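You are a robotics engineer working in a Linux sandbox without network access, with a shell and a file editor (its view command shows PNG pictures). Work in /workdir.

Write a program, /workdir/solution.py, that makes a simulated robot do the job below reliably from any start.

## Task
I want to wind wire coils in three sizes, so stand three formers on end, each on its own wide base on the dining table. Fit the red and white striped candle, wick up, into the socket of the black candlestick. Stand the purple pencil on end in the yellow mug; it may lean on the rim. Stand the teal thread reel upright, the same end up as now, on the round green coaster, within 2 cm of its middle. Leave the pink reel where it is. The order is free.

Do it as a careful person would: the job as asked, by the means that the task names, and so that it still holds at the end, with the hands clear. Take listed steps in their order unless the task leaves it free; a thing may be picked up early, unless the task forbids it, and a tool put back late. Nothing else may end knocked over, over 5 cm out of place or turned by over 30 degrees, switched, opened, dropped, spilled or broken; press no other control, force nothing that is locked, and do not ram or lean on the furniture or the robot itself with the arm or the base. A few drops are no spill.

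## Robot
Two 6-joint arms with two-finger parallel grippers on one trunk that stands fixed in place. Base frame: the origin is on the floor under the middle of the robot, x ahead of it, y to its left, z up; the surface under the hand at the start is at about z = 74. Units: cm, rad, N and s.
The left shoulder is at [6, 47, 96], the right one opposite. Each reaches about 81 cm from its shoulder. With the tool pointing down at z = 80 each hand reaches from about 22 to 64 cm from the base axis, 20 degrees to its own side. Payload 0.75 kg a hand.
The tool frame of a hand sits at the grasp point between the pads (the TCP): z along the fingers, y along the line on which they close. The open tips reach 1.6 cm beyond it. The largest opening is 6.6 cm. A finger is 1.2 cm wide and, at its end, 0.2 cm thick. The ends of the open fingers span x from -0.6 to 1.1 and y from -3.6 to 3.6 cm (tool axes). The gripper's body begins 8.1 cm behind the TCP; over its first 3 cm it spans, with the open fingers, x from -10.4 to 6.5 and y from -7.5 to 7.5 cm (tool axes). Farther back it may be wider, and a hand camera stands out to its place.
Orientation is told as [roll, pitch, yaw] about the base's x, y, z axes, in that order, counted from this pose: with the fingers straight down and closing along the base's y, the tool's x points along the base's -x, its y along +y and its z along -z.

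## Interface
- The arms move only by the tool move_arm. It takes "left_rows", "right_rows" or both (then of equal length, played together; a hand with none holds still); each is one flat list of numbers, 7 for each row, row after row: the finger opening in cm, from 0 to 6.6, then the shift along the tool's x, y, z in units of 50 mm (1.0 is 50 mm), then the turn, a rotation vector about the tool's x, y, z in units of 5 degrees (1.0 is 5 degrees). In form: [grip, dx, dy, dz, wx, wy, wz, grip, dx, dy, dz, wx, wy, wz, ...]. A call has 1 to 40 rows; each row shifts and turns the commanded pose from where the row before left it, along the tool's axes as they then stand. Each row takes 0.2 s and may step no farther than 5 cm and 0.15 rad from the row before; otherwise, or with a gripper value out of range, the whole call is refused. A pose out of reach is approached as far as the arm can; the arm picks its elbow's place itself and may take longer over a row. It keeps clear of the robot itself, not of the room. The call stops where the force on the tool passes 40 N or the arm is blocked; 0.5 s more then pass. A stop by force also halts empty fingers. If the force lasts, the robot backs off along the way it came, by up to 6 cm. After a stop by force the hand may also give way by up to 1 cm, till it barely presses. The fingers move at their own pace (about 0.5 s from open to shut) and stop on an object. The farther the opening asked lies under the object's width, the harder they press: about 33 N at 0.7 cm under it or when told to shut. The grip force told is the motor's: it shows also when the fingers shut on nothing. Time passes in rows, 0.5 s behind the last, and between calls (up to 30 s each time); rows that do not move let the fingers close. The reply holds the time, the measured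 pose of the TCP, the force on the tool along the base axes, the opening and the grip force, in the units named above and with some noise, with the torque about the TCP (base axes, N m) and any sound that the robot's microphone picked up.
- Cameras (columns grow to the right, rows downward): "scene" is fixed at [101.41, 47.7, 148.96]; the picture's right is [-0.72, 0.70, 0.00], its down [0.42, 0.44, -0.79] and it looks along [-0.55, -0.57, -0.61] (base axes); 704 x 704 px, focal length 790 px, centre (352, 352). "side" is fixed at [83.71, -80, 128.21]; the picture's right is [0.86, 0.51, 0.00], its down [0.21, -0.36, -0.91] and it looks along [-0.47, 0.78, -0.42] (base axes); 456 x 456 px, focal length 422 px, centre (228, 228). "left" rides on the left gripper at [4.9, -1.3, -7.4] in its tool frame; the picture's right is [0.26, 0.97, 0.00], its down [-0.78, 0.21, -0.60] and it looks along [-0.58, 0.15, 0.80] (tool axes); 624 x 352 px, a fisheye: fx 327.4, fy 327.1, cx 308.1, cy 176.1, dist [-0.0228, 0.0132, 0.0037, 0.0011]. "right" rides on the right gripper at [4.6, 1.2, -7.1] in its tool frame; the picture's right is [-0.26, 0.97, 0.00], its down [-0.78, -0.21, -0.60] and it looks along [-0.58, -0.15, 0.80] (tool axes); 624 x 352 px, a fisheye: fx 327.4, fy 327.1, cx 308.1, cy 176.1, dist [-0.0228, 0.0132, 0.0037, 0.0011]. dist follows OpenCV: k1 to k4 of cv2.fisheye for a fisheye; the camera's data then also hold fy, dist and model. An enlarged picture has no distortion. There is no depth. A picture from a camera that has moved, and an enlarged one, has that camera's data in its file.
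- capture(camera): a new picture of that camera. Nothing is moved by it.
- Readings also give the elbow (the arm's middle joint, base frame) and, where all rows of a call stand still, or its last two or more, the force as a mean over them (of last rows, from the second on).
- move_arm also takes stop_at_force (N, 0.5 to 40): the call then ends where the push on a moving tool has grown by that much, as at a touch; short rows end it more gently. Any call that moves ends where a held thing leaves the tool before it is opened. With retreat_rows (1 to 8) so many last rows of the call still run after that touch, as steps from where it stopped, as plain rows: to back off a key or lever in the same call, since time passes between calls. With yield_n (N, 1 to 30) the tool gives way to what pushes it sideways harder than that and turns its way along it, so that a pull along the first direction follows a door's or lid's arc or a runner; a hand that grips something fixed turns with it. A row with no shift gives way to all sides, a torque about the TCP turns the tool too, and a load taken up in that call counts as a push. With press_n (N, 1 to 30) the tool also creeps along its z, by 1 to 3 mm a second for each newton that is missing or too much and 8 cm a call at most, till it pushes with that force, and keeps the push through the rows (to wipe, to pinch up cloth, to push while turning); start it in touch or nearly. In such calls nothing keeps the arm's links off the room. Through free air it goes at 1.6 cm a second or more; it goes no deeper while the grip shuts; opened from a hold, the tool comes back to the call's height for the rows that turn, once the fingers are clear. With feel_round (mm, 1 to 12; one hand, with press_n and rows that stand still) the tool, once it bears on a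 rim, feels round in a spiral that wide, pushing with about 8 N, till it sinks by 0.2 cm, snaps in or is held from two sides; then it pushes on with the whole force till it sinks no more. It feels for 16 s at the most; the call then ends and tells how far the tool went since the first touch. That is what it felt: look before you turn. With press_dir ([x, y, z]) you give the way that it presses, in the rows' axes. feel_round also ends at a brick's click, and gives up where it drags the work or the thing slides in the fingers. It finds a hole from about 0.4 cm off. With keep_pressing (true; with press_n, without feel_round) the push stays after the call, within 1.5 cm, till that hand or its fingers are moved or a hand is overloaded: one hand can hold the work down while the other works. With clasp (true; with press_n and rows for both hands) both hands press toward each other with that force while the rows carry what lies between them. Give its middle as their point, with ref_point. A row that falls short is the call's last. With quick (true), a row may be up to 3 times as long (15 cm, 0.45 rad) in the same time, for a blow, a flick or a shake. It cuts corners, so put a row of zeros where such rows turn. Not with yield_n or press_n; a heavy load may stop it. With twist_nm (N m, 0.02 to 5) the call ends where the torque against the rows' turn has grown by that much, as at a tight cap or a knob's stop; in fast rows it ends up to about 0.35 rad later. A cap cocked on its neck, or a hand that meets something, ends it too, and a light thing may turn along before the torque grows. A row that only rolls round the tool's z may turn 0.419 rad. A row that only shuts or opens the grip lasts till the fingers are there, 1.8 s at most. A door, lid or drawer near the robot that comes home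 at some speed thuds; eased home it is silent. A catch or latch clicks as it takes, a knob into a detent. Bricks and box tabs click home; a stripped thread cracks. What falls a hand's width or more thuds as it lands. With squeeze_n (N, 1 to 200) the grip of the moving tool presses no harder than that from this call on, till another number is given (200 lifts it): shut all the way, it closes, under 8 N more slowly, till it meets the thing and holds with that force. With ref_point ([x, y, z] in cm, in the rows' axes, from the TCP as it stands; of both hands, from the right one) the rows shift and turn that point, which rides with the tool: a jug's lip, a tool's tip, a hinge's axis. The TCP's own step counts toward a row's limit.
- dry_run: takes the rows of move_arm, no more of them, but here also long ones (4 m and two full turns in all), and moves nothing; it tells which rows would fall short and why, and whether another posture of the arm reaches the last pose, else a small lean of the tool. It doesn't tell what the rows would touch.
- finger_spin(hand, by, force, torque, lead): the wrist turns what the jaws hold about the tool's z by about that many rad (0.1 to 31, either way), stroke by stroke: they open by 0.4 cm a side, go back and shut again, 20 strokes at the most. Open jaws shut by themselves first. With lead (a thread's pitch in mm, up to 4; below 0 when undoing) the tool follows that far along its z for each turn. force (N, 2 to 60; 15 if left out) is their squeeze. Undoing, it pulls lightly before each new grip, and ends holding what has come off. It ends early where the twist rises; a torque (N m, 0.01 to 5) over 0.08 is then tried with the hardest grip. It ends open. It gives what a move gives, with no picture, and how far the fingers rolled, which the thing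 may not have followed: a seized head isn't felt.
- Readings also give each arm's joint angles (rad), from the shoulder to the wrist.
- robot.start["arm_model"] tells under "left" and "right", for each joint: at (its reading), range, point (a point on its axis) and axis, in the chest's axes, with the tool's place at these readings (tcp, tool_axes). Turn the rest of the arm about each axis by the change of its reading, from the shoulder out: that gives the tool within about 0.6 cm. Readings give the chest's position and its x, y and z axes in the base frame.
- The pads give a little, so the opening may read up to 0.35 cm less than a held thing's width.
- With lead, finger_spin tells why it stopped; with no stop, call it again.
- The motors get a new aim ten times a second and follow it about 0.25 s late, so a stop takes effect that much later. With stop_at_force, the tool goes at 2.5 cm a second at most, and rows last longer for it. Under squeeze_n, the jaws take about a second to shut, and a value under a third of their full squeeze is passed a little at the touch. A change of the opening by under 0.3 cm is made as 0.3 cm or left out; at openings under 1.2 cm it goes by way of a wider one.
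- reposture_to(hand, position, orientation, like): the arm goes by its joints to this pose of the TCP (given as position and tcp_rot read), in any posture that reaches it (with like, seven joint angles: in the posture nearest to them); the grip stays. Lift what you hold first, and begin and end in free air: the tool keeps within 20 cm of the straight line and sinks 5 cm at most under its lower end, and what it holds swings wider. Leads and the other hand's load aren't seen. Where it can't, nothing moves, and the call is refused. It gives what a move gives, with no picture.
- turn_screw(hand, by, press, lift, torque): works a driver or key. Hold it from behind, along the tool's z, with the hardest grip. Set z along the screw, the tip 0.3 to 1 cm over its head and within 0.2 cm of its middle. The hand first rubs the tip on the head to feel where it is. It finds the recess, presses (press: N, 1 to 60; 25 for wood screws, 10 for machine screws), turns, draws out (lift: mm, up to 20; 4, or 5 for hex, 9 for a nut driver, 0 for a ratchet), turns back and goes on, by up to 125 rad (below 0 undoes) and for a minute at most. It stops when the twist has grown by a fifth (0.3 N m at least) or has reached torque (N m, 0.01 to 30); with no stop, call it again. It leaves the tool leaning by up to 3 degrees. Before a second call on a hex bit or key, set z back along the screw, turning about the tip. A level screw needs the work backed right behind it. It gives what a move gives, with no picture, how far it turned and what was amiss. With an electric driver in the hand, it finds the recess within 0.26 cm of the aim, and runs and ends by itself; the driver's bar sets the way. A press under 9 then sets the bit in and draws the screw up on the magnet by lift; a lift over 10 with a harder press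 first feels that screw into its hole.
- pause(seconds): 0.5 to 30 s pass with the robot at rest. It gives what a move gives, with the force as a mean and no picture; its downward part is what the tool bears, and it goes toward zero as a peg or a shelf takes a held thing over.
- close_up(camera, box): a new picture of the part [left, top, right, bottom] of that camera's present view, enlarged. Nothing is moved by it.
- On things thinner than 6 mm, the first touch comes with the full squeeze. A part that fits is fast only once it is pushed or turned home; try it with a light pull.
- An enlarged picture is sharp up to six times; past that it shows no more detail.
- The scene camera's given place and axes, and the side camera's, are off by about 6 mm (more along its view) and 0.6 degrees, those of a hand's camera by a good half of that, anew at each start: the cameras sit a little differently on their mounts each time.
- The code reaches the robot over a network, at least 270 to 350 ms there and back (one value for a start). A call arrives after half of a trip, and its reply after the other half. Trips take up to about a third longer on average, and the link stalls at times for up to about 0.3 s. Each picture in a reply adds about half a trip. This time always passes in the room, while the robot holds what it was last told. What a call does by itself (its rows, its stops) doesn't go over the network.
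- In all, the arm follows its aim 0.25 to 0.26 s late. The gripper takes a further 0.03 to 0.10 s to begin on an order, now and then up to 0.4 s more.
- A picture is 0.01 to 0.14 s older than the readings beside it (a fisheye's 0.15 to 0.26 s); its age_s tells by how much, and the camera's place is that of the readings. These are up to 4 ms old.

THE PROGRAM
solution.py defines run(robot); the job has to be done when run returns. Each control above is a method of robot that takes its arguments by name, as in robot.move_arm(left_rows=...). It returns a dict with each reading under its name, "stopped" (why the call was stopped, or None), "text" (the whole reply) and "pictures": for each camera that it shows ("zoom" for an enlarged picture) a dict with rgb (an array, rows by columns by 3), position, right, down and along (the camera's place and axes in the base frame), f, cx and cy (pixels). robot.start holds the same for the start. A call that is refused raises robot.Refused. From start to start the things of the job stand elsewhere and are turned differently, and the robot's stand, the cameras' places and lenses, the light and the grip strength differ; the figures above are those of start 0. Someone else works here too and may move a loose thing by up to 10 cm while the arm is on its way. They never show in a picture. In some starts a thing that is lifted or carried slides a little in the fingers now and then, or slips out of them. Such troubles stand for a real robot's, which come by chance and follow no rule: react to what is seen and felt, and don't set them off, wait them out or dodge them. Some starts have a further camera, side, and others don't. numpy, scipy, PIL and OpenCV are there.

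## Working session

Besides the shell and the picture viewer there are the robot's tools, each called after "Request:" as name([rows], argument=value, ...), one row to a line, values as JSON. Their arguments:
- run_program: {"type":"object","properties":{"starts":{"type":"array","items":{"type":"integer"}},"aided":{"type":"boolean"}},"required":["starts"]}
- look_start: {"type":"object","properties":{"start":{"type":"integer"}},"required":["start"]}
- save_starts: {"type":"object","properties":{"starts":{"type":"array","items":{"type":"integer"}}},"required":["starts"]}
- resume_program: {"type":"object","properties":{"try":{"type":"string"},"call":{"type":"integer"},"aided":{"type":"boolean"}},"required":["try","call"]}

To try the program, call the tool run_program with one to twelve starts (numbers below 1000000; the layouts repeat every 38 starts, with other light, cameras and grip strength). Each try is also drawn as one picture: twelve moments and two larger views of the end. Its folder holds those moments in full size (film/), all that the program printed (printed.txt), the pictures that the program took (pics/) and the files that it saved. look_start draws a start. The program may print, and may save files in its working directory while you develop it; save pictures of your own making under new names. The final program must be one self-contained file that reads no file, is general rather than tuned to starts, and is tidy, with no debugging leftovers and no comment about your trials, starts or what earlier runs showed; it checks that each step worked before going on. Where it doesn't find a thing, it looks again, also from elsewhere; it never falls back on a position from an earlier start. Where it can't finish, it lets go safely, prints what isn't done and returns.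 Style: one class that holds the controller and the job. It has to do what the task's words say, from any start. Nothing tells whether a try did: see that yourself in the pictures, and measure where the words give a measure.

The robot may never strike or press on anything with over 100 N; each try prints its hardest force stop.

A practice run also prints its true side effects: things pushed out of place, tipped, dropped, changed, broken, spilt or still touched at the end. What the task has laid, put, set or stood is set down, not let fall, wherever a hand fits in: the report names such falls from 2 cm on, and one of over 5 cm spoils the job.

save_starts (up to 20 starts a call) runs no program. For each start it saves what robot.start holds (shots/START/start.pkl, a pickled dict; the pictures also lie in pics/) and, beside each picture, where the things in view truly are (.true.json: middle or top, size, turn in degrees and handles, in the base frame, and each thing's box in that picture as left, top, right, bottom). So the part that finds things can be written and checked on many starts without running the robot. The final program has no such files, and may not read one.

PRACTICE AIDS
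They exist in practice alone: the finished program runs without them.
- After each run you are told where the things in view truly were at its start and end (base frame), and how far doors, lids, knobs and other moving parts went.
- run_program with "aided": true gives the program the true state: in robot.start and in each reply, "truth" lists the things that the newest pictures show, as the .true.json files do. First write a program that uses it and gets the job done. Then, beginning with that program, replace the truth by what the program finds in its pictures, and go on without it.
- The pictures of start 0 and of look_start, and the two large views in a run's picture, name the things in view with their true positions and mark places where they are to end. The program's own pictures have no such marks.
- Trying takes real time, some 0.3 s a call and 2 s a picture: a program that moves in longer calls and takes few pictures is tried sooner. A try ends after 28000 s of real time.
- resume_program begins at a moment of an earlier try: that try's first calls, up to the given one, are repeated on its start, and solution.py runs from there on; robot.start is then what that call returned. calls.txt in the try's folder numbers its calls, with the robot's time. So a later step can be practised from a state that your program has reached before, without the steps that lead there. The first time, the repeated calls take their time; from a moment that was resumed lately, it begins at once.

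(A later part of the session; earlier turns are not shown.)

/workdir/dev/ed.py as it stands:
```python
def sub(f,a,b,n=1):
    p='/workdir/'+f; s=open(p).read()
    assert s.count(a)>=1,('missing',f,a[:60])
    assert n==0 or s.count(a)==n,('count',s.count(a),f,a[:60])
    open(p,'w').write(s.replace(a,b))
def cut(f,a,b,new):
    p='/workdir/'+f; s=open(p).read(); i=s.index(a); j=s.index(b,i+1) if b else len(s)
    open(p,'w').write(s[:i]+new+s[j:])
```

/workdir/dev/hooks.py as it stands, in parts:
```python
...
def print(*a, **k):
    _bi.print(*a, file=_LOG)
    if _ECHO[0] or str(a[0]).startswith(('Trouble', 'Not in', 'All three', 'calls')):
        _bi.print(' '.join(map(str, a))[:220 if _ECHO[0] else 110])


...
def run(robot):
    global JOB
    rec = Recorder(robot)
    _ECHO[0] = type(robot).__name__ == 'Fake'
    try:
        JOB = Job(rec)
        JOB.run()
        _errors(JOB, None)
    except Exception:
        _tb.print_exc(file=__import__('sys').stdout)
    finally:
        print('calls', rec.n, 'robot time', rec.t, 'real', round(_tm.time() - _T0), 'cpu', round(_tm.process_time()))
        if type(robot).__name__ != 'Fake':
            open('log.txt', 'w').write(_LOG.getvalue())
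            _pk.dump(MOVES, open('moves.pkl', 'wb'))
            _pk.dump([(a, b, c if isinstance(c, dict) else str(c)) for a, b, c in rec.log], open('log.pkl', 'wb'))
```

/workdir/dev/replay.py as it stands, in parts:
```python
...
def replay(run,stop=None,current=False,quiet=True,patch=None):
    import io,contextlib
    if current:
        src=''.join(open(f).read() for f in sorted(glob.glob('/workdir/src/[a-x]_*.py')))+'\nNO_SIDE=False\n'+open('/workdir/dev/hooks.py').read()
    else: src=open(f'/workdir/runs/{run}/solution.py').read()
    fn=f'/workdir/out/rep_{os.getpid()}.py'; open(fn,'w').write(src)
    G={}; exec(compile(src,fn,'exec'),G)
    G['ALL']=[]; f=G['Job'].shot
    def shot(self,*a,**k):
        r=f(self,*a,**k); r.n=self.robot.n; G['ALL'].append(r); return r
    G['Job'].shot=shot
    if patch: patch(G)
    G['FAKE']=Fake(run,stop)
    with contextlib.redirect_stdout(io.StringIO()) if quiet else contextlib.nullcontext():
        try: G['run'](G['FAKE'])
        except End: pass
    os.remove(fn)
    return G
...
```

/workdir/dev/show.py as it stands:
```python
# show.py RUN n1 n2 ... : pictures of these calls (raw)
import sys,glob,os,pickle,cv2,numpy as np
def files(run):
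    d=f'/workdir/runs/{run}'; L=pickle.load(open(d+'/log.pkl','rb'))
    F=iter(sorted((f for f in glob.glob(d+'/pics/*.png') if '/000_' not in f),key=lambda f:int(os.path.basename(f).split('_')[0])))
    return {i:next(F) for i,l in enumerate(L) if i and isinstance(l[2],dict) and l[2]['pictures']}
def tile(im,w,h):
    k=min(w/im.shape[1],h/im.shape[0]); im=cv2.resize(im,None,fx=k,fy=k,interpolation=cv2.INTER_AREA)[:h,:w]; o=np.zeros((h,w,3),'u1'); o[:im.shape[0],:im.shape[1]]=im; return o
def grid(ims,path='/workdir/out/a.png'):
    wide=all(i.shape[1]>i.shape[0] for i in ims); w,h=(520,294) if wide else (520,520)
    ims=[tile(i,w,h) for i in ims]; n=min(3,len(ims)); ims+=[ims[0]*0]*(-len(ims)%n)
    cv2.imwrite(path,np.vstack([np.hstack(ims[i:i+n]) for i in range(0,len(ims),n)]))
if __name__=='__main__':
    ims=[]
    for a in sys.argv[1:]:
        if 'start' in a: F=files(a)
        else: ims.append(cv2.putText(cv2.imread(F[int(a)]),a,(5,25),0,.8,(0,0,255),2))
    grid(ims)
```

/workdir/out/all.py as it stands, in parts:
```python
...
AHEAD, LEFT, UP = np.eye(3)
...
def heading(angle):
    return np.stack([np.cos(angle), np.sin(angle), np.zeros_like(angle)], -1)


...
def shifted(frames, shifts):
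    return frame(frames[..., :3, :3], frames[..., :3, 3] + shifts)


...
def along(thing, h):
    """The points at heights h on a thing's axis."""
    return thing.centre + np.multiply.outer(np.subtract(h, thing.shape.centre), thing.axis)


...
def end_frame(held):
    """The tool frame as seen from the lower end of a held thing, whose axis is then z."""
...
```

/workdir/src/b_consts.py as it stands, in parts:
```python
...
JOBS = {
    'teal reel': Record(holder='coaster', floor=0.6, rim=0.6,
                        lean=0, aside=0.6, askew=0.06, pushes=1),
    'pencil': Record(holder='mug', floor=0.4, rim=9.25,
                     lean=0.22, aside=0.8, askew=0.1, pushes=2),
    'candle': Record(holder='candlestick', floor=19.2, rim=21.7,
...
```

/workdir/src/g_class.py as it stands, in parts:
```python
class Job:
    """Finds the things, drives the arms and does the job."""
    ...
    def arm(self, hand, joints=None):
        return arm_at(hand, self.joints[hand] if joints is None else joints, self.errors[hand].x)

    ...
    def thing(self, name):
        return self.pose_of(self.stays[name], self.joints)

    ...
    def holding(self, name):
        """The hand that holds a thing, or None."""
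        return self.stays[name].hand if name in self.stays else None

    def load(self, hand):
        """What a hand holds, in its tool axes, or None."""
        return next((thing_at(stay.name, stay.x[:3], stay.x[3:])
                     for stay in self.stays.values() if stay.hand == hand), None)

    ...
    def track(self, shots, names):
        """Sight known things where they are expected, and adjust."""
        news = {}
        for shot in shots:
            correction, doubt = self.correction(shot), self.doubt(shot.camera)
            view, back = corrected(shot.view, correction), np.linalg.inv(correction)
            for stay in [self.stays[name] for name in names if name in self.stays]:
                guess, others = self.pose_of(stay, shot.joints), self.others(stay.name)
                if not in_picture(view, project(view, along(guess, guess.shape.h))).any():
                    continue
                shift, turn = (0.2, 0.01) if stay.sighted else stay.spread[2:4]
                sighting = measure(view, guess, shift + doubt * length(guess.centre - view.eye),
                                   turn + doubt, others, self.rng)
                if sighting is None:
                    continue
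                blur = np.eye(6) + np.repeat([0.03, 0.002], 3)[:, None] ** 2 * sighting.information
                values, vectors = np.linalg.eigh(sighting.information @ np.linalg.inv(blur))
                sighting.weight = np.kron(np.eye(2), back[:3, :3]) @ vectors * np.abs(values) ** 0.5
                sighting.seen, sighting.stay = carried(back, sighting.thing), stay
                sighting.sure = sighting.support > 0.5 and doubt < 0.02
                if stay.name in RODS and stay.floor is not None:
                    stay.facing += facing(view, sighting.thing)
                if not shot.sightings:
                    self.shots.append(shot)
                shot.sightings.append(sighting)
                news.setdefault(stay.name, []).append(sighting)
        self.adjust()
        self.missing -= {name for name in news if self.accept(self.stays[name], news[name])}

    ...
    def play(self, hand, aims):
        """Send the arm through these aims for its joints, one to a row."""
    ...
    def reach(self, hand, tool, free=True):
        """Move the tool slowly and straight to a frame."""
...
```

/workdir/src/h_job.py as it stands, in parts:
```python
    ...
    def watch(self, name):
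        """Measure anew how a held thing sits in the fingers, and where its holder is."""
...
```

```bash
cd /workdir/dev; awk '/\[161 /{f=1} f' ../runs/008_start11/log.txt | cut -c1-200 | head -34; cat > tr.py <<'E'
import sys,pickle
L=pickle.load(open(f'/workdir/runs/{sys.argv[1]}/log.pkl','rb'))
a,b=int(sys.argv[2]),int(sys.argv[3]); pats=sys.argv[4:]
last={}
for i,l in enumerate(L):
    if a<=i<=b and isinstance(l[2],dict) and l[2].get('truth'):
        for t in l[2]['truth']:
            s=str({k:v for k,v in t.items() if k not in('box','boxes','in','size','camera')})
            if any(p in t['name'] for p in pats) and last.get(t['name'])!=s:
                last[t['name']]=s; print(i,l[0],s[:260])
E
python3 tr.py 008_start11 120 170 candle | head -70
```

```text
[161   358s]    reach right [ 61.4  -43.41 105.03] err [0.09 0.29 0.08] deg [-0.46 -0.03  0.75] F [0.4, 5.6, 30.2] w 1.73
      offset namespace(aside=np.float64(0.23268507255499474), height=np.float64(-0.0678256305147329), askew=np.float64(0.007972480336021817))
[164   358s]      stay candlestick [ 62.29 -43.97  86.13] [ 0.04 -0.03  1.  ] 3 None
[164   358s]     saw scene cae:0.77/1.0/m1.9 cak:0.80/0.9/m1.0
[164   358s]     saw side cae:0.83/1.0/m1.8 cak:0.87/0.9/m0.7
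[164   358s]     saw right cae:0.92/0.2/m1.9
[164   358s]    watched: end-floor [ 0.15 -0.25  2.  ] axis [-0.121, 0.157, 0.98] load [9.55, 0.01, 0.154, 0.981, 0.001, 0.008]
Trouble: row 1 steps farther than a row can; nothing moved.
Trouble: row 1 steps farther than a row can; nothing moved.
[166   358s]  SURVEY
[169   358s]   saw scene cak:0.87/1.0/m0.7 mug:0.58/1.0/m1.5 cor:0.78/0.9/m0.5 cae:0.71/1.0/m2.3 pil:0.86/1.0/m0.3
[169   358s]   saw side cak:0.85/1.0/m0.5 cor:1.00/0.8/m0.2 cae:0.83/1.0/m1.0 tel:0.88/1.0/m0.5 pil:0.93/1.0/m0.8
[169   358s]   saw right cae:0.91/0.2/m1.4
[169   358s]   search pencil
[169   358s]    stay pencil [ 35.27 -74.13  81.37] [0.32 0.63 0.71] 1.5 None
[169   358s]    saw scene pel:0.33/0.6/m0.2
[169   358s]    saw side 
[169   358s]    saw right 
[169   358s]   candlestick  mid [ 62.17 -44.15  86.06] axis [0.037, -0.025, 0.999] hand None facing 0.0
[169   358s]   mug          mid [ 33.51 -72.94  79.4 ] axis [-0.001, 0.001, 1.0] hand None facing 0.0
[169   358s]   coaster      mid [ 51.25 -67.03  75.05] axis [-0.001, -0.004, 1.0] hand None facing 0.0
[169   358s]   candle       mid [ 60.47 -41.77 113.85] axis [-0.119, 0.157, 0.98] hand right facing 50.0
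[169   358s]   pencil       mid [ 35.49 -73.71  81.84] axis [0.318, 0.63, 0.708] hand None facing 0.0 MISSING
[169   358s]   teal reel    mid [ 51.32 -67.15  77.69] axis [-0.0, -0.0, 1.0] hand None facing 0.0
[169   358s]   pink reel    mid [ 45.02 -28.05  77.12] axis [-0.001, 0.0, 1.0] hand None facing 0.0
[169   358s]   level 74.81
[169   358s] STEP candle
[169   358s]  PLACE candle
[169   358s]   travel left [-0.8  -0.25  1.6   0.    1.6   0.  ] err mrad [ -6. -18.   2.   5.   3.  -3.] tcp [ 23.58  29.6  112.94]
Trouble: row 1 steps farther than a row can; nothing moved.
[170   358s]  SURVEY
[173   358s]   saw scene cak:0.89/1.0/m2.5 mug:0.60/0.9/m1.1 cor:0.76/0.9/m0.5 cae:0.71/1.0/m6.8 tel:0.34/0.6/m35.3 pil:0.83/1.0/m0.3
[173   358s]   saw side cak:0.85/1.0/m2.0 cor:0.98/0.8/m0.2 cae:0.83/1.0/m3.8 tel:0.88/1.0/m0.5 pil:0.93/1.0/m0.8
[173   358s]   saw right cae:0.91/0.2/m2.4
120 move_arm {'name': 'striped candle', 'centre': [54.8, -34.5, 76.6], 'yaw': -44.0, 'tilt': 89, 'foot_top_z': [75.4, 77.9]}
120 move_arm {'name': 'left candlestick socket', 'top': [61.5, -43.9, 94.0], 'yaw': -44.0}
120 move_arm {'name': 'candlestick', 'centre': [61.5, -43.9, 85.9], 'yaw': -44.0, 'tilt': 0, 'foot_top_z': [74.8, 97.0]}
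121 move_arm {'name': 'striped candle', 'centre': [55.5, -34.4, 83.6], 'yaw': -44.0, 'tilt': 90, 'foot_top_z': [82.5, 84.7]}
122 move_arm {'name': 'striped candle', 'centre': [61.8, -44.0, 119.8], 'yaw': 32.0, 'tilt': 2, 'foot_top_z': [101.8, 137.8]}
126 move_arm {'name': 'striped candle', 'centre': [61.6, -44.0, 117.3], 'yaw': 33.0, 'tilt': 1, 'foot_top_z': [99.3, 135.3]}
127 move_arm {'name': 'striped candle', 'centre': [61.5, -43.9, 116.2], 'yaw': 32.0, 'tilt': 0, 'foot_top_z': [98.2, 134.2]}
131 move_arm {'name': 'striped candle', 'centre': [61.6, -43.9, 115.5], 'yaw': 32.0, 'tilt': 0, 'foot_top_z': [97.5, 133.5]}
132 move_arm {'name': 'striped candle', 'centre': [61.4, -43.7, 114.4], 'yaw': 32.0, 'tilt': 1, 'foot_top_z': [96.4, 132.4]}
133 move_arm {'name': 'striped candle', 'centre': [61.1, -43.7, 114.4], 'yaw': 33.0, 'tilt': 1, 'foot_top_z': [96.3, 132.4]}
135 move_arm {'name': 'striped candle', 'centre': [61.1, -43.8, 114.4], 'yaw': 33.0, 'tilt': 1, 'foot_top_z': [96.3, 132.4]}
140 move_arm {'name': 'striped candle', 'centre': [61.2, -43.8, 114.4], 'yaw': 34.0, 'tilt': 1, 'foot_top_z': [96.3, 132.4]}
141 move_arm {'name': 'striped candle', 'centre': [61.4, -43.7, 114.4], 'yaw': 34.0, 'tilt': 1, 'foot_top_z': [96.4, 132.4]}
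143 move_arm {'name': 'striped candle', 'centre': [61.5, -43.6, 114.4], 'yaw': 34.0, 'tilt': 1, 'foot_top_z': [96.4, 132.4]}
147 move_arm {'name': 'striped candle', 'centre': [61.3, -43.5, 114.4], 'yaw': 35.0, 'tilt': 1, 'foot_top_z': [96.3, 132.4]}
147 move_arm {'name': 'left candlestick socket', 'top': [61.5, -43.9, 94.0], 'yaw': -43.0}
147 move_arm {'name': 'candlestick', 'centre': [61.5, -43.9, 85.9], 'yaw': -43.0, 'tilt': 0, 'foot_top_z': [74.8, 97.0]}
148 move_arm {'name': 'striped candle', 'centre': [61.4, -43.5, 114.4], 'yaw': 35.0, 'tilt': 1, 'foot_top_z': [96.3, 132.4]}
150 move_arm {'name': 'striped candle', 'centre': [61.3, -43.5, 114.4], 'yaw': 35.0, 'tilt': 1, 'foot_top_z': [96.3, 132.4]}
154 move_arm {'name': 'striped candle', 'centre': [61.4, -43.7, 114.4], 'yaw': 35.0, 'tilt': 1, 'foot_top_z': [96.4, 132.4]}
156 move_arm {'name': 'striped candle', 'centre': [61.3, -43.4, 114.4], 'yaw': 36.0, 'tilt': 2, 'foot_top_z': [96.3, 132.4]}
157 move_arm {'name': 'striped candle', 'centre': [61.3, -43.3, 114.4], 'yaw': 36.0, 'tilt': 2, 'foot_top_z': [96.3, 132.4]}
161 move_arm {'name': 'striped candle', 'centre': [60.3, -41.7, 113.9], 'yaw': 36.0, 'tilt': 11, 'foot_top_z': [96.0, 131.7]}
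161 move_arm {'name': 'left candlestick socket', 'top': [62.3, -44.4, 94.2], 'yaw': -44.0}
161 move_arm {'name': 'candlestick', 'centre': [62.0, -44.2, 86.1], 'yaw': -44.0, 'tilt': 3, 'foot_top_z': [74.8, 97.4]}
162 close_up {'name': 'striped candle', 'centre': [60.3, -41.7, 113.8], 'yaw': 36.0, 'tilt': 11, 'foot_top_z': [96.0, 131.7]}
164 capture {'name': 'candlestick', 'centre': [61.9, -44.2, 86.1], 'yaw': -44.0, 'tilt': 3, 'foot_top_z': [74.8, 97.4]}
167 capture {'name': 'left candlestick socket', 'top': [62.2, -44.4, 94.2], 'yaw': -43.0}
167 capture {'name': 'candlestick', 'centre': [61.9, -44.2, 86.1], 'yaw': -43.0, 'tilt': 3, 'foot_top_z': [74.8, 97.4]}
```

```bash
cd /workdir/dev; for s in 2 3 4 6 10 12; do echo == $s; tac ../runs/008_start$s/log.txt | awk '{print} /LOWER candle/{exit}' | tac | grep -E "reach|watched|RELEASE" | sed -E 's/  +/ /g' | cut -c1-170 | tail -n +4; done
```

```text
== 2
[124 296s] watched: end-floor [-0.09 0.08 3.33] axis [0.011, -0.008, 1.0] load [-1.115, 0.084, 0.956, -0.98, -0.0, 0.199]
[125 299s] reach left [ 58.97 17.22 114.11] err [ 0.01 -0.07 -0.14] deg [-0. 0.36 -0.25] F [8.4, -2.2, -5.6] w 2.0
[126 301s] reach left [ 58.97 17.22 112.31] err [-0.11 0.03 0.58] deg [-0.65 -0.29 0.06] F [3.7, -1.1, 5.9] w 2.0
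[127 304s] reach left [ 58.97 17.22 110.36] err [-0.03 -0.05 0.45] deg [-0.33 -0.09 -0.11] F [1.2, -0.2, 6.7] w 2.0
[128 305s] reach left [ 58.97 17.22 110.36] err [-0.03 -0.06 0.15] deg [-0.27 -0.2 -0.26] F [7.3, -3.3, 9.1] w 2.0
[131 305s] watched: end-floor [-0.02 0.01 0.03] axis [-0.002, -0.002, 1.0] load [-1.144, 0.051, 0.933, -0.979, 0.001, 0.206]
[131 305s] RELEASE candle
[132 309s] reach left [ 58.94 17.16 110.51] err [ 0.04 0. -0. ] deg [-0.16 0.11 0.1 ] F [-12.6, 2.2, 3.3] w 2.0
[134 313s] reach left [ 58.97 23.03 110.29] err [ 0.03 -0.06 0.19] deg [ 0.05 -0.41 0.17] F [25.1, -3.2, -2.1] w 5.7
== 3
[122 289s] watched: end-floor [-0.02 0.13 3.93] axis [0.008, -0.006, 1.0] load [-1.049, -0.023, 1.032, -0.98, -0.0, 0.201]
[123 292s] reach left [ 53.7 4.24 114.68] err [ 0.03 -0. -0.2 ] deg [-0.07 0.06 0.06] F [3.0, -0.7, 4.2] w 1.98
[124 294s] reach left [ 53.7 4.24 112.88] err [-0.09 0.01 0.58] deg [-0.61 -0.41 0.07] F [2.3, -1.4, 6.5] w 1.98
[125 297s] reach left [ 53.7 4.24 110.93] err [-0.07 -0.03 0.34] deg [-0.46 -0.4 -0.27] F [1.4, -2.7, 7.1] w 1.98
[126 298s] reach left [ 53.7 4.24 110.93] err [-0.08 0.15 0.16] deg [-0.17 -0.38 0.22] F [23.0, -11.3, -1.8] w 1.98
[129 298s] watched: end-floor [ 0.01 0.02 -0. ] axis [-0.005, 0.008, 1.0] load [-1.03, -0.003, 0.977, -0.981, 0.001, 0.196]
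[129 298s] RELEASE candle
[130 302s] reach left [ 53.59 4.36 111.1 ] err [ 0.01 0.02 -0. ] deg [0.12 0.01 0. ] F [1.3, -1.4, -5.7] w 1.98
[132 306s] reach left [ 53.58 10.23 110.87] err [-0.08 -0. 0.47] deg [-0.49 -0.58 -0.18] F [21.4, -9.1, -2.7] w 5.68
[144 331s] reach right [ 46.42 -43.61 81.81] err [-0.26 0.01 -0.1 ] deg [ 0.16 0.61 -0. ] F [1.6, -1.5, 5.7] w 2.21
[145 333s] reach right [ 46.44 -43.34 79.83] err [-0.02 0.08 -0.07] deg [-0.17 0.06 0.12] F [3.9, -2.0, 5.9] w 2.21
[147 338s] reach right [ 46.2 -43.82 84.24] err [ 0.05 -0.18 0.03] deg [ 0.02 0.22 -0.03] F [-2.1, 1.0, -10.7] w 2.21
[154 347s] reach right [ 46.41 -43.6 81.81] err [ 0.03 -0.03 0.02] deg [ 0.28 0.33 -0.01] F [1.4, -1.5, 6.8] w 2.21
[155 349s] reach right [ 46.44 -43.34 79.83] err [ 0.01 0.06 -0.01] deg [ 0.03 -0.17 -0.02] F [0.9, -1.9, 5.2] w 2.21
[157 354s] reach right [ 46.25 -43.99 84.27] err [-0.13 -0.07 -0.11] deg [-0.22 -0.44 -0.02] F [-1.9, 2.4, -9.8] w 2.21
[164 363s] reach right [ 46.4 -43.62 81.82] err [-0.1 -0.04 -0. ] deg [-0.04 0.07 0.03] F [5.1, -1.2, 5.9] w 2.21
[165 365s] reach right [ 46.43 -43.35 79.83] err [ 0.04 -0.03 0.02] deg [ 0.04 -0.06 0.07] F [3.7, -3.4, 6.1] w 2.21
[167 370s] reach right [ 46.12 -44.06 84.16] err [ 0.01 -0.01 -0.06] deg [-0.06 0.37 -0.25] F [-2.1, 1.1, -10.1] w 2.21
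[174 378s] reach right [ 46.4 -43.61 81.82] err [-0.11 -0.01 -0.09] deg [ 0. 0.33 -0.15] F [-0.2, -1.6, 6.1] w 2.21
[175 380s] reach right [ 46.42 -43.35 79.83] err [0.02 0. 0.06] deg [ 0.21 -0.13 -0.07] F [4.4, -1.7, 5.3] w 2.21
[177 386s] reach right [ 46.13 -44.07 84.1 ] err [-0.01 -0.09 -0. ] deg [0.01 0.12 0.32] F [-1.4, 1.2, -10.7] w 2.21
== 4
[132 302s] watched: end-floor [0.02 0.16 3.93] axis [0.001, -0.005, 1.0] load [-1.185, 0.004, 0.892, -0.981, -0.002, 0.193]
[133 305s] reach left [ 49.26 24.02 115.04] err [ 0.05 0.02 -0.22] deg [0.06 0.09 0.04] F [4.5, 0.0, 4.5] w 1.96
[134 308s] reach left [ 49.26 24.02 113.24] err [-0.09 -0.01 0.46] deg [-0.28 -0.23 0.03] F [3.6, -1.4, 7.6] w 1.96
[135 310s] reach left [ 49.26 24.02 111.29] err [-0.11 -0.01 0.39] deg [-0.3 -0.35 -0.02] F [4.5, -1.6, 6.8] w 1.96
[136 312s] reach left [ 49.26 24.02 111.29] err [-0.02 -0.03 0.18] deg [-0.19 -0.12 0.08] F [3.2, -0.1, 7.9] w 1.96
[139 312s] watched: end-floor [0.03 0.02 0.03] axis [-0.004, -0.004, 1.0] load [-1.179, -0.001, 0.929, -0.98, -0.002, 0.2]
[139 312s] RELEASE candle
[140 315s] reach left [ 49.24 23.99 111.47] err [ 0.02 -0. -0.01] deg [-0.09 0.1 -0.01] F [2.3, 0.1, 4.5] w 1.96
[142 321s] reach left [ 50.25 29.78 111.3 ] err [-0.14 -0.11 -0.01] deg [-0.34 -0.04 0.13] F [-18.7, -2.7, -0.3] w 5.68
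== 6
[121 278s] watched: end-floor [-0.04 -0.01 4.07] axis [-0.001, -0.002, 1.0] load [-0.953, 0.009, 1.022, -0.98, 0.0, 0.199]
[122 282s] reach left [ 55.67 18.74 113.67] err [-0.02 -0.05 0.05] deg [ 0.01 -0.15 -0.09] F [1.9, -0.6, 4.0] w 1.98
[123 284s] reach left [ 55.67 18.74 111.87] err [-0.13 0.07 0.25] deg [-0.29 -0.45 0.05] F [3.5, -1.0, 5.3] w 1.98
[124 286s] reach left [ 55.67 18.74 109.92] err [0.03 0.06 0.2 ] deg [-0.36 0.06 -0.09] F [-9.3, 2.9, 4.6] w 1.98
[127 286s] watched: end-floor [-0. -0.01 0.07] axis [0.001, 0.004, 1.0] load [-0.969, -0.011, 1.033, -0.98, 0.0, 0.201]
[127 286s] RELEASE candle
[128 289s] reach left [ 55.71 18.8 110.12] err [-0.01 0. -0. ] deg [-0.01 -0.03 0.06] F [3.8, 0.4, 4.8] w 1.98
[130 294s] reach left [ 56.73 24.59 109.89] err [0.01 0.02 0.05] deg [-0.33 -0.12 0.24] F [-20.7, 0.5, 1.2] w 5.7
== 10
[150 347s] watched: end-floor [-0.18 0.19 3.83] axis [0.01, -0.007, 1.0] load [-0.847, 0.033, 1.15, -0.98, -0.003, 0.2]
[151 351s] reach left [ 51.07 15.37 115.22] err [ 0.1 -0.04 -0.45] deg [ 0.41 0.76 -0.1 ] F [-13.6, 3.2, 0.3] w 1.98
[152 352s] reach left [ 51.07 15.37 114.92] err [-0. -0.04 0.14] deg [-0.06 -0.11 0.05] F [25.7, -7.1, -0.9] w 1.98
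[153 354s] reach left [ 51.07 15.37 113.42] err [-0.07 0.01 0.49] deg [-0.17 -0.21 0.04] F [5.1, -1.7, 7.9] w 1.98
[154 357s] reach left [ 51.07 15.37 111.47] err [-0.08 0.05 0.49] deg [-0.47 -0.23 0.02] F [2.9, -1.2, 8.1] w 1.98
[155 359s] reach left [ 51.07 15.37 111.47] err [0.01 0.04 0.17] deg [-0.39 0.07 0.05] F [-19.8, 5.3, 4.0] w 1.98
[158 359s] watched: end-floor [ 0. -0.02 0.03] axis [0.001, 0.002, 1.0] load [-0.837, 0.052, 1.178, -0.979, -0.001, 0.205]
[158 359s] RELEASE candle
[159 362s] reach left [ 51.09 15.4 111.64] err [ 0.07 -0.04 -0.01] deg [-0.05 0.2 -0.02] F [5.7, -0.8, 4.3] w 1.98
[161 367s] reach left [ 53.09 20.92 111.4 ] err [-0. -0.06 0.2 ] deg [-0.29 -0.5 -0.1 ] F [-22.1, 2.8, -0.8] w 5.7
== 12
[121 275s] watched: end-floor [ 0.09 -0. 4.04] axis [0.001, 0.001, 1.0] load [-1.264, 0.059, 0.869, -0.98, 0.004, 0.198]
[122 278s] reach left [ 54.71 14.2 113.23] err [ 0.06 -0.01 -0.27] deg [0.1 0.19 0.11] F [29.9, -6.9, -0.6] w 1.99
[123 280s] reach left [ 54.71 14.2 111.43] err [-0.05 0.01 0.66] deg [-0.55 -0.12 0.17] F [5.0, -1.7, 8.6] w 1.99
[124 282s] reach left [ 54.71 14.2 109.48] err [-0.09 -0.06 0.38] deg [-0.28 -0.33 -0.15] F [6.4, -3.3, 7.4] w 1.99
[125 284s] reach left [ 54.71 14.2 109.48] err [-0.04 0.04 0.23] deg [-0.57 -0.09 0.19] F [5.6, -1.4, 9.2] w 1.99
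[128 284s] watched: end-floor [-0. 0.01 0.07] axis [-0.003, 0.003, 1.0] load [-1.254, 0.038, 0.85, -0.979, 0.004, 0.205]
[128 284s] RELEASE candle
[129 288s] reach left [ 54.67 14.24 109.71] err [ 0.04 0.03 -0. ] deg [-0.24 0.2 0.16] F [12.7, -3.4, 4.9] w 1.99
[131 292s] reach left [ 55.68 20.02 109.46] err [-0.11 0.09 -0.01] deg [ 0.41 -0.01 0.3 ] F [-9.7, 1.0, 2.0] w 5.68
```

```bash
cd /workdir/dev; python3 tr.py 008_start11 165 215 candle | cut -c1-150| head -50; python3 show.py 008_start11 137 138 139 162 163 164; python3 - <<'E'
import pickle
L=pickle.load(open('/workdir/runs/008_start11/log.pkl','rb'))
for i in (132,133,136,157,161): print(i,L[i][2]['text'][:700].replace('\n',' | '),'\n')
for i in (165,166): print(i,[round(x,3) for x in list(L[i][1].values())[0][:21]],L[i][2])
E
```

```text
167 capture {'name': 'striped candle', 'centre': [60.3, -41.7, 113.8], 'yaw': 36.0, 'tilt': 11, 'foot_top_z': [96.0, 131.7]}
167 capture {'name': 'left candlestick socket', 'top': [62.2, -44.4, 94.2], 'yaw': -43.0}
167 capture {'name': 'candlestick', 'centre': [61.9, -44.2, 86.1], 'yaw': -43.0, 'tilt': 3, 'foot_top_z': [74.8, 97.4]}
171 capture {'name': 'striped candle', 'centre': [60.4, -41.8, 113.8], 'yaw': 36.0, 'tilt': 10, 'foot_top_z': [95.9, 131.7]}
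171 capture {'name': 'left candlestick socket', 'top': [62.1, -44.3, 94.1], 'yaw': -43.0}
171 capture {'name': 'candlestick', 'centre': [61.9, -44.2, 86.0], 'yaw': -43.0, 'tilt': 2, 'foot_top_z': [74.8, 97.3]}
172 capture {'name': 'striped candle', 'centre': [60.4, -41.9, 113.8], 'yaw': 36.0, 'tilt': 10, 'foot_top_z': [95.9, 131.7]}
172 capture {'name': 'candlestick', 'centre': [61.9, -44.1, 86.0], 'yaw': -43.0, 'tilt': 2, 'foot_top_z': [74.8, 97.3]}
173 capture {'name': 'candlestick', 'centre': [61.8, -44.1, 86.0], 'yaw': -43.0, 'tilt': 2, 'foot_top_z': [74.8, 97.3]}
175 capture {'name': 'striped candle', 'centre': [60.5, -42.0, 113.8], 'yaw': 37.0, 'tilt': 9, 'foot_top_z': [95.8, 131.7]}
175 capture {'name': 'left candlestick socket', 'top': [62.0, -44.2, 94.1], 'yaw': -42.0}
175 capture {'name': 'candlestick', 'centre': [61.8, -44.1, 86.0], 'yaw': -42.0, 'tilt': 2, 'foot_top_z': [74.8, 97.3]}
176 capture {'name': 'striped candle', 'centre': [60.5, -42.0, 113.7], 'yaw': 37.0, 'tilt': 9, 'foot_top_z': [95.8, 131.7]}
176 capture {'name': 'candlestick', 'centre': [61.8, -44.1, 86.0], 'yaw': -42.0, 'tilt': 1, 'foot_top_z': [74.8, 97.2]}
177 capture {'name': 'striped candle', 'centre': [61.3, -43.4, 112.0], 'yaw': 37.0, 'tilt': 2, 'foot_top_z': [94.0, 130.1]}
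177 capture {'name': 'left candlestick socket', 'top': [61.6, -44.1, 94.0], 'yaw': -41.0}
177 capture {'name': 'candlestick', 'centre': [61.6, -44.1, 85.9], 'yaw': -41.0, 'tilt': 0, 'foot_top_z': [74.8, 97.0]}
179 capture {'name': 'striped candle', 'centre': [61.3, -43.5, 112.0], 'yaw': 37.0, 'tilt': 2, 'foot_top_z': [94.0, 130.1]}
185 capture {'name': 'striped candle', 'centre': [61.3, -43.5, 112.0], 'yaw': 37.0, 'tilt': 2, 'foot_top_z': [94.0, 130.0]}
209 capture {'name': 'left candlestick socket', 'top': [61.6, -44.0, 94.0], 'yaw': -41.0}
209 capture {'name': 'candlestick', 'centre': [61.6, -44.0, 85.9], 'yaw': -41.0, 'tilt': 0, 'foot_top_z': [74.8, 97.0]}
132 time: 314.0 | left_position: [23.46, 28.94, 112.98] | left_tcp_rot: [0.004, -0.204, -0.803] | left_ft_force: [4.6, -6.5, 5.0] | left_moment: [-0.12, -0.24, -0.05] | left_width: 6.6 | left_gripper_force: 0.0 | left_joint angles: [0.805, -0.464, 0.0, 1.798, -0.003, 1.604, 0.002] | left_elbow: [0.39, 52.81, 125.5] | right_position: [61.14, -43.91, 113.27] | right_tcp_rot: [-2.948, 1.349, -0.901] | right_ft_force: [2.7, 0.5, 7.7] | right_moment: [0.22, 0.29, 0.26] | right_width: 2.01 | right_gripper_force: 33.0 | right_joint angles: [0.417, 0.599, 0.0, 1.258, -1.796, 1.58, -1.236] | right_elbow: [25.99, -38.2, 117.41] | right joints allow a turn about the tool's z of: [4.189, -1.745] | chest position: [-0.0, -0.01, 95.99] | chest ax 

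133 time: 316.3 | left_position: [23.46, 28.94, 112.98] | left_tcp_rot: [0.004, -0.204, -0.803] | left_ft_force: [4.9, -7.2, 3.8] | left_moment: [-0.15, -0.27, -0.04] | left_width: 6.6 | left_gripper_force: 0.1 | left_joint angles: [0.805, -0.464, 0.0, 1.798, -0.003, 1.604, 0.002] | left_elbow: [0.39, 52.81, 125.5] | right_position: [60.95, -43.95, 113.25] | right_tcp_rot: [-2.88, 1.311, -0.829] | right_ft_force: [9.3, 6.5, 20.2] | right_moment: [0.05, 0.21, -0.15] | right_width: 2.01 | right_gripper_force: 32.8 | right_joint angles: [0.414, 0.6, 0.0, 1.279, -1.827, 1.595, -1.19] | right_elbow: [25.99, -38.2, 117.41] | right joints allow a turn about the tool's z of: [4.189, -1.745] | chest position: [-0.03, 0.01, 95.99] | chest axe 

136 time: 322.9 | left_position: [23.46, 28.94, 112.98] | left_tcp_rot: [0.004, -0.204, -0.803] | left_ft_force: [4.6, -7.5, 4.5] | left_moment: [-0.17, -0.29, -0.03] | left_width: 6.6 | left_gripper_force: 0.1 | left_joint angles: [0.805, -0.464, 0.0, 1.798, -0.003, 1.604, 0.002] | left_elbow: [0.39, 52.81, 125.5] | right_position: [60.94, -44.11, 112.78] | right_tcp_rot: [-2.846, 1.326, -0.792] | right_ft_force: [0.2, 3.2, 31.9] | right_moment: [-0.64, -0.23, -0.33] | right_width: 2.01 | right_gripper_force: 32.7 | right_joint angles: [0.414, 0.595, 0.0, 1.29, -1.812, 1.587, -1.178] | right_elbow: [25.9, -38.3, 117.51] | right joints allow a turn about the tool's z of: [4.189, -1.745] | chest position: [-0.04, 0.02, 95.99] | chest 

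157 time: 353.5 | left_position: [23.45, 28.95, 112.98] | left_tcp_rot: [0.004, -0.204, -0.803] | left_ft_force: [5.3, -7.4, 4.6] | left_moment: [-0.18, -0.28, -0.02] | left_width: 6.6 | left_gripper_force: 0.1 | left_joint angles: [0.805, -0.464, 0.0, 1.798, -0.003, 1.604, 0.002] | left_elbow: [0.39, 52.81, 125.5] | right_position: [61.37, -44.1, 107.26] | right_tcp_rot: [-2.867, 1.328, -0.812] | right_ft_force: [-5.4, -0.1, 33.0] | right_moment: [-0.52, -0.16, -0.23] | right_width: 1.97 | right_gripper_force: 33.1 | right_joint angles: [0.41, 0.682, 0.0, 1.333, -1.812, 1.611, -1.058] | right_elbow: [27.61, -37.58, 115.49] | right joints allow a turn about the tool's z of: [4.014, -1.92] | chest position: [-0.06, 0.05, 95.99] | che 

161 time: 358.3 | left_position: [23.45, 28.95, 112.98] | left_tcp_rot: [0.004, -0.204, -0.803] | left_ft_force: [4.6, -7.6, 3.8] | left_moment: [-0.19, -0.25, -0.03] | left_width: 6.6 | left_gripper_force: 0.0 | left_joint angles: [0.805, -0.464, 0.0, 1.798, -0.003, 1.604, 0.002] | left_elbow: [0.39, 52.81, 125.5] | right_position: [61.53, -44.06, 104.83] | right_tcp_rot: [-2.831, 1.353, -0.771] | right_ft_force: [0.4, 5.6, 30.2] | right_moment: [-0.12, 0.16, -0.05] | right_width: 1.73 | right_gripper_force: 33.2 | right_joint angles: [0.41, 0.716, 0.0, 1.34, -1.787, 1.607, -1.014] | right_elbow: [28.19, -37.3, 114.69] | right joints allow a turn about the tool's z of: [4.014, -1.92] | chest position: [-0.06, 0.05, 95.99] | chest a 

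165 [0.0, 1.541, 0.017, 0.116, 0.021, 0.925, 1.308, 0.0, 0.104, -0.006, 0.023, -0.002, -0.005, 0.0, 0.0, 0.156, -0.01, 0.035, -0.002, -0.008, 0.0] row 1 steps farther than a row can; nothing moved
166 [0.0, 1.547, 0.018, 0.117, 0.018, 0.918, 1.302, 0.0, 0.116, -0.006, 0.026, -0.007, -0.018, -0.011, 0.0, 0.173, -0.008, 0.039, -0.01, -0.027, -0.016] row 1 steps farther than a row can; nothing moved
```

View /workdir/out/a.png

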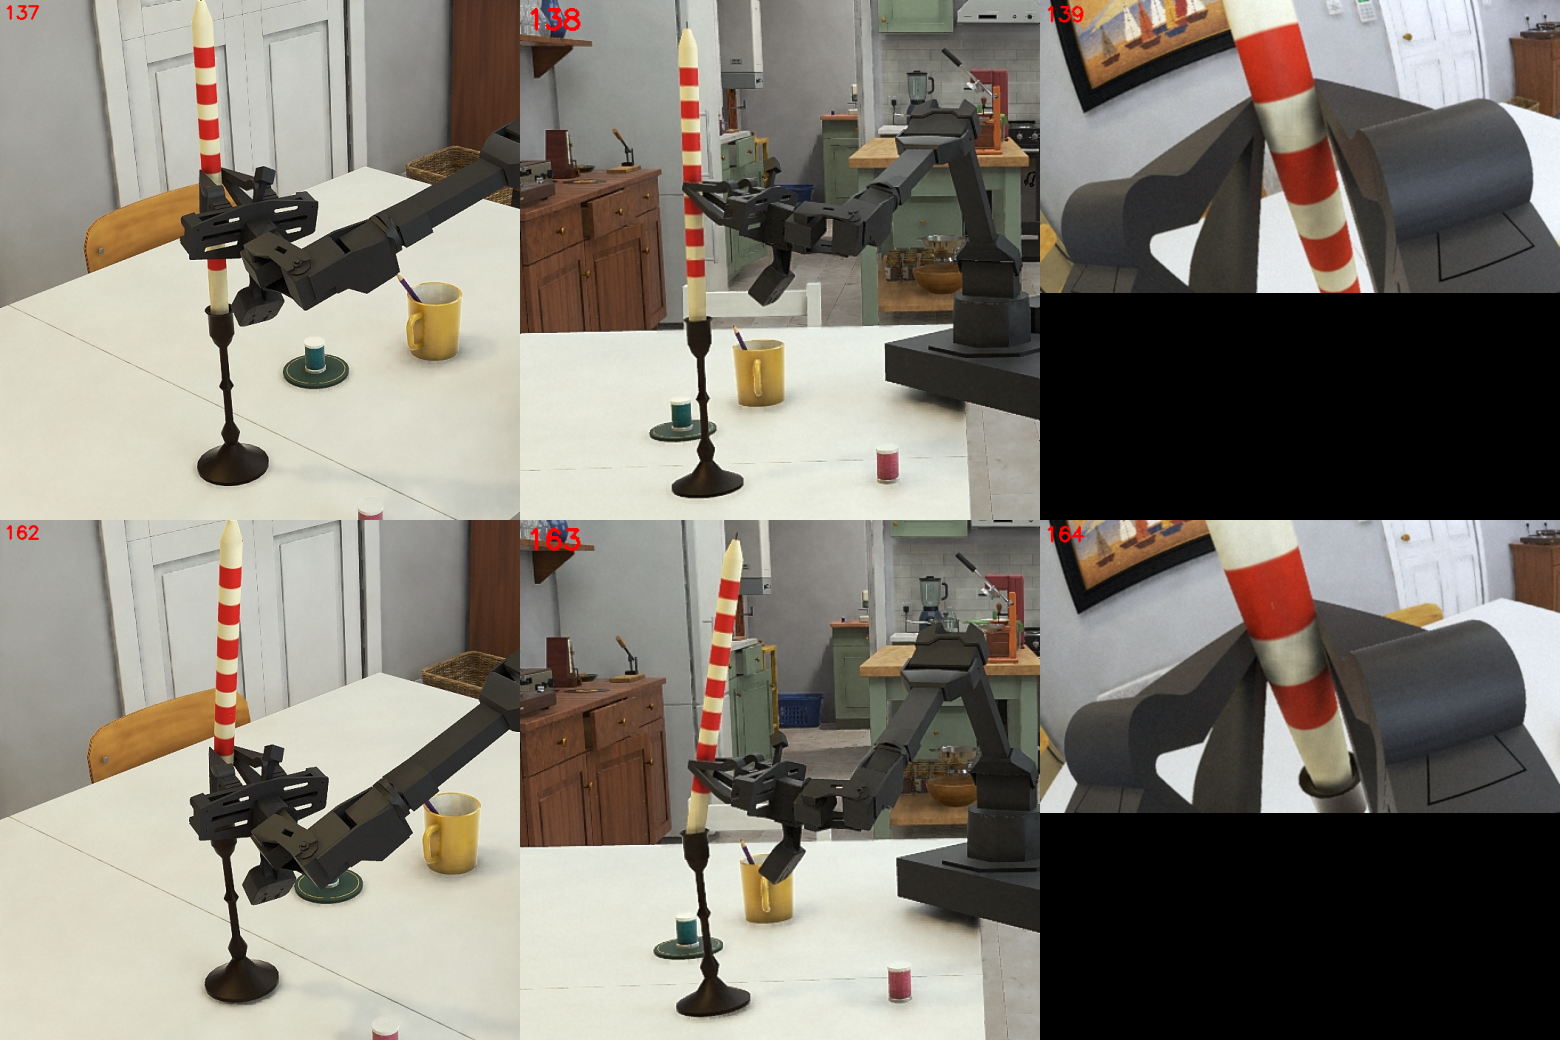

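```bash
cd /workdir/dev; export OMP_NUM_THREADS=1; cat build.py; cat > state.py <<'E'
# state.py RUN CALL : pickle the Job's state right after that call (must be a move or the last picture of a watch)
import sys,pickle,resource
from replay import *
run,call=sys.argv[1],int(sys.argv[2])
G=replay(run,call)
J=G['JOB']; d={k:v for k,v in vars(J).items() if k!='robot'}
for s in d['shots']: s.view=None
print('replayed to',G['FAKE'].i,'shots',len(d['shots']),'maxrss MB',resource.getrusage(0).ru_maxrss/1024)
pickle.dump(d,open(f'/workdir/out/state_{run}_{call}.pkl','wb'))
E
time python3 state.py 008_start11 130 & python3 state.py 008_start2 124; wait
```

```text
import sys,glob
mode=sys.argv[1] if len(sys.argv)>1 else 'dev'
src=''.join(open(f).read() for f in sorted(glob.glob('/workdir/src/[a-x]_*.py')))
if mode=='final':
    src=''.join(l for l in src.splitlines(True) if not l.rstrip().endswith('# DEV'))
else:
    src+=f'\nNO_SIDE = {"noside" in sys.argv}\n'+open('/workdir/dev/hooks.py').read()
compile(src,'solution.py','exec')
open('/workdir/solution.py','w').write(src)
if mode=='final':
    for i,l in enumerate(src.splitlines(),1):
        if len(l)>100: print('long',i,len(l))
print('built',mode,len(src.splitlines()))
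replayed to 125 shots 57 maxrss MB 548.58203125
replayed to 131 shots 64 maxrss MB 599.01171875
real	0m33.602s
user	0m32.929s
sys	0m0.376s
```

```bash
cd /workdir/dev; export OMP_NUM_THREADS=1; python3 - <<'E'
from ed import *
sub('src/g_class.py',"                    self.shots.append(shot)\n","                    self.shots.append(Record(**vars(shot) | dict(view=None)))\n")
sub('dev/hooks.py',"""        JOB = Job(rec)
        JOB.run()
""","""        if RESUME:
            JOB = Job.__new__(Job)
            JOB.__dict__.update(_pk.load(open(RESUME[0], 'rb')), robot=rec)
            globals()['self'] = JOB
            exec(RESUME[1], globals())
        else:
            JOB = Job(rec)
            JOB.run()
""")
sub('dev/hooks.py',"'All three', 'calls')","'All three', 'calls', '>')")
sub('dev/hooks.py',"else 110]","else 170]")
sub('dev/hooks.py',"'cpu', round(_tm.process_time()))","'cpu', round(_tm.process_time()), 'MB', __import__('resource').getrusage(0).ru_maxrss // 1024)")
sub('dev/build.py',"""    src+=f'\\nNO_SIDE""","""    res=(f'/workdir/out/state_{sys.argv[2]}.pkl',open(sys.argv[3]).read()) if mode=='resume' else None
    src+=f'\\nRESUME = {res!r}\\n'
    src+=f'\\nNO_SIDE""")
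sub('dev/replay.py',"NO_SIDE=False\\n'","NO_SIDE=False\\nRESUME=None\\n'")
E
cat > x1.py <<'E'
name='candle'; hand=self.holding(name); job=JOBS[name]; depth=job.rim-job.floor
seats=self.seats(name); end=end_frame(self.load(hand))
index=np.abs(seats[:,:3,:3]-(self.arm(hand).tool@np.linalg.inv(end))[:3,:3]).sum((1,2)).argmin()
def gap():
    g=self.arm(hand).tool@np.linalg.inv(end)-seat
    return g[:3,3]
def tz(n='striped candle'):
    return next(t for t in self.robot.truth if t['name']==n)['centre'][2]
z0=next(t for t in self.robot.truth if 'socket' in t['name'])['top'][2]+18
for off in [(0,0),(-.1,.1),(.1,.1),(-.1,-.1),(.1,-.1),(0,0),(-.25,0),(0,.25),(.25,0),(0,-.25)]:
    seat,end=self.seats(name)[index],end_frame(self.load(hand))
    o=np.array([*off,0])
    go=lambda h,free=True: self.reach(hand,shifted(seat@end,o+(depth+h)*UP),free)
    go(1.0); go(0.6); g0=gap(); F0=self.robot.last[hand+'_ft_force'][2]
    go(-0.7,False); h1=tz()-z0; F1=self.robot.last[hand+'_ft_force'][2]
    go(-1.3,False); h2=tz()-z0; F2=self.robot.last[hand+'_ft_force'][2]; g2=gap()
    self.watch(name)
    t=self.thing(name); v=along(t,0)-along(self.thing('candlestick'),job.floor)
    self.reach(hand,shifted(self.arm(hand).tool,(depth+1.5-v[2])*UP)); zc=tz('candlestick')
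    print('>',off,'pre',g0,f'h {h1:.1f} {h2:.1f} F {F1-F0:.0f} {F2-F0:.0f}','kin',g2,'vis',v,'tilt',np.degrees(t.axis[:2]),zc)
    self.watch(name)
E
python3 build.py resume 008_start11_130 x1.py
```

```text
built resume 1516
```

Request:
resume_program(try="008_start11", call=130, aided=true)

```text
start 11: the program ran to its end; ended at 452 s after 110 calls; force stops 0; side effects: candle left is still touched; picture: runs/009_start11/film.png
truly, at the start (base frame, cm): striped candle middle [55.1, -34.4, 75.8], turned -44.0 degrees; left candlestick socket top [61.5, -43.9, 94.0], turned -44.0 degrees; coloured pencil middle [24.2, -66.6, 75.1], turned 69.0 degrees; mug top [33.2, -72.9, 75.2], turned 52.0 degrees; thread reel middle [33.0, -28.7, 77.0], turned -167.0 degrees; coaster middle [51.0, -67.0, 75.1], turned 17.0 degrees; thread reel middle [44.8, -28.0, 77.0], turned -44.0 degrees; mug middle [34.2, -71.6, 79.4], turned 52.0 degrees
truly, at the end (base frame, cm): striped candle middle [61.4, -44.1, 115.7], turned 35.0 degrees; left candlestick socket top [61.4, -43.8, 94.0], turned -44.0 degrees; coloured pencil middle [35.0, -72.9, 81.9], turned 27.0 degrees; mug top [33.2, -72.9, 75.2], turned 52.0 degrees; thread reel middle [51.0, -67.1, 77.6], turned 143.0 degrees; coaster middle [51.0, -67.0, 75.1], turned 17.0 degrees; candlestick middle [61.4, -43.9, 85.9], turned -44.0 degrees; thread reel middle [44.8, -28.0, 77.0], turned -44.0 degrees
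> (0, 0) pre [0.04 0.09 3.13] h 2.1 1.5 F 1 2 kin [ 0.07 -0.08  1.51] vis [-0.02  0.01  1.52] tilt [-0.18 -0.02] 85.9
> (-0.1, 0.1) pre [-0.19  0.02  2.72] h 2.4 1.5 F 9 8 kin [-0.05  0.02  1.61] vis [-0.01  0.03  1.56] tilt [-0.53  0.11] 85.9
> (0.1, 0.1) pre [0.28 0.24 3.08] h 2.4 2.4 F 4 8 kin [ 0.27 -0.13  2.46] vis [ 0.03 -0.    2.42] tilt [-0.34  0.51] 85.9
> (-0.1, -0.1) pre [-0.04 -0.16  3.13] h 2.4 2.4 F 5 8 kin [ 0.05 -0.23  2.44] vis [-0.02 -0.04  2.44] tilt [-1.19  0.08] 85.9
> (0.1, -0.1) pre [ 0.02 -0.13  2.99] h 2.1 1.3 F 4 3 kin [ 0.09 -0.17  1.36] vis [-0.02  0.05  1.32] tilt [ 0.41 -0.41] 85.9
> (0, 0) pre [ 0.02 -0.07  3.02] h 2.3 1.4 F 3 3 kin [-0.03  0.03  1.51] vis [0.   0.03 1.49] tilt [0.01 0.09] 85.9
> (-0.25, 0) pre [-0.12  0.07  2.99] h 2.3 1.5 F 4 2 kin [-0.09  0.05  1.51] vis [-0.02  0.03  1.49] tilt [-0.84 -0.01] 85.9
> (0, 0.25) pre [0.15 0.26 3.12] h 2.4 2.4 F 5 11 kin [0.2  0.04 2.46] vis [0.03 0.05 2.44] tilt [-0.66  0.74] 85.9
> (0.25, 0) pre [0.23 0.03 3.08] h 2.4 2.4 F 4 9 kin [ 0.41 -0.36  2.47] vis [ 0.09 -0.03  2.44] tilt [0.03 0.31] 85.9
> (0, -0.25) pre [ 0.06 -0.33  3.07] h 2.0 1.4 F 1 1 kin [ 0.07 -0.28  1.5 ] vis [-0.01  0.07  1.44] tilt [-0.08 -0.95] 85.9
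calls 110 robot time 450.4 real 933 cpu 15 MB 178
```

```bash
cd /workdir/dev; export OMP_NUM_THREADS=1; cat > x2.py <<'E'
name='candle'; hand=self.holding(name); job=JOBS[name]; depth=job.rim-job.floor
seats=self.seats(name); end=end_frame(self.load(hand))
index=np.abs(seats[:,:3,:3]-(self.arm(hand).tool@np.linalg.inv(end))[:3,:3]).sum((1,2)).argmin()
def gap():
    g=self.arm(hand).tool@np.linalg.inv(end)-seat
    return g[:3,3]
def tz(n='striped candle'):
    return next(t for t in self.robot.truth if t['name']==n)['centre'][2]
z0=next(t for t in self.robot.truth if 'socket' in t['name'])['top'][2]+18
import inspect,textwrap
def follow2(self, hand, postures, comp):
    drive=self.drives[hand]; path=postures
    sense = np.clip((drive.aim - self.joints[hand] - drive.sag) / drive.slack, -1, 1)
    aims, turning_point = [], path[0]
    for posture,ref in zip(postures,comp):
        moving = np.abs(ref - turning_point) > 0.001
        sense = np.where(moving, np.sign(ref - turning_point), sense)
        turning_point = np.where(moving, ref, turning_point)
        aims.append(posture + drive.sag + sense * drive.slack)
    self.play(hand, np.array([*aims, aims[-1]]))
for k in range(7):
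    seat,end=self.seats(name)[index],end_frame(self.load(hand))
    o=0.15*heading(np.array(k*2*np.pi/7)); out=[]
    go=lambda h,free=True: self.reach(hand,shifted(seat@end,o+(depth+h)*UP),free)
    for mode in 'PAB':
        go(0.6); g0=gap(); F0=self.robot.last[hand+'_ft_force'][2]
        if mode=='P': go(-0.8,False)
        else:
            s=np.linspace(0,1,39); base=shifted(seat@end,o+np.outer(depth+0.4-1.2*s,UP))
            ros=(np.sin(2*np.pi*5*s))[:,None]*heading(2*np.pi*1.5*s)
            if mode=='A': P=self.posture(hand,shifted(base,0.25*ros)); follow2(self,hand,P,P)
            else: follow2(self,hand,self.posture(hand,shifted(base,0.5*ros)),self.posture(hand,base))
        h1=tz()-z0; F1=self.robot.last[hand+'_ft_force'][2]
        out.append(f'{mode} {g0[:2]} h {h1:.1f} F {F1-F0:.0f}')
        self.reach(hand,shifted(self.arm(hand).tool,(depth+1.2-h1)*UP))
    print('>',' | '.join(out),tz('candlestick'))
    if k%3==2: self.watch(name)
E
python3 build.py resume 008_start11_130 x2.py
```

```text
built resume 1516
```

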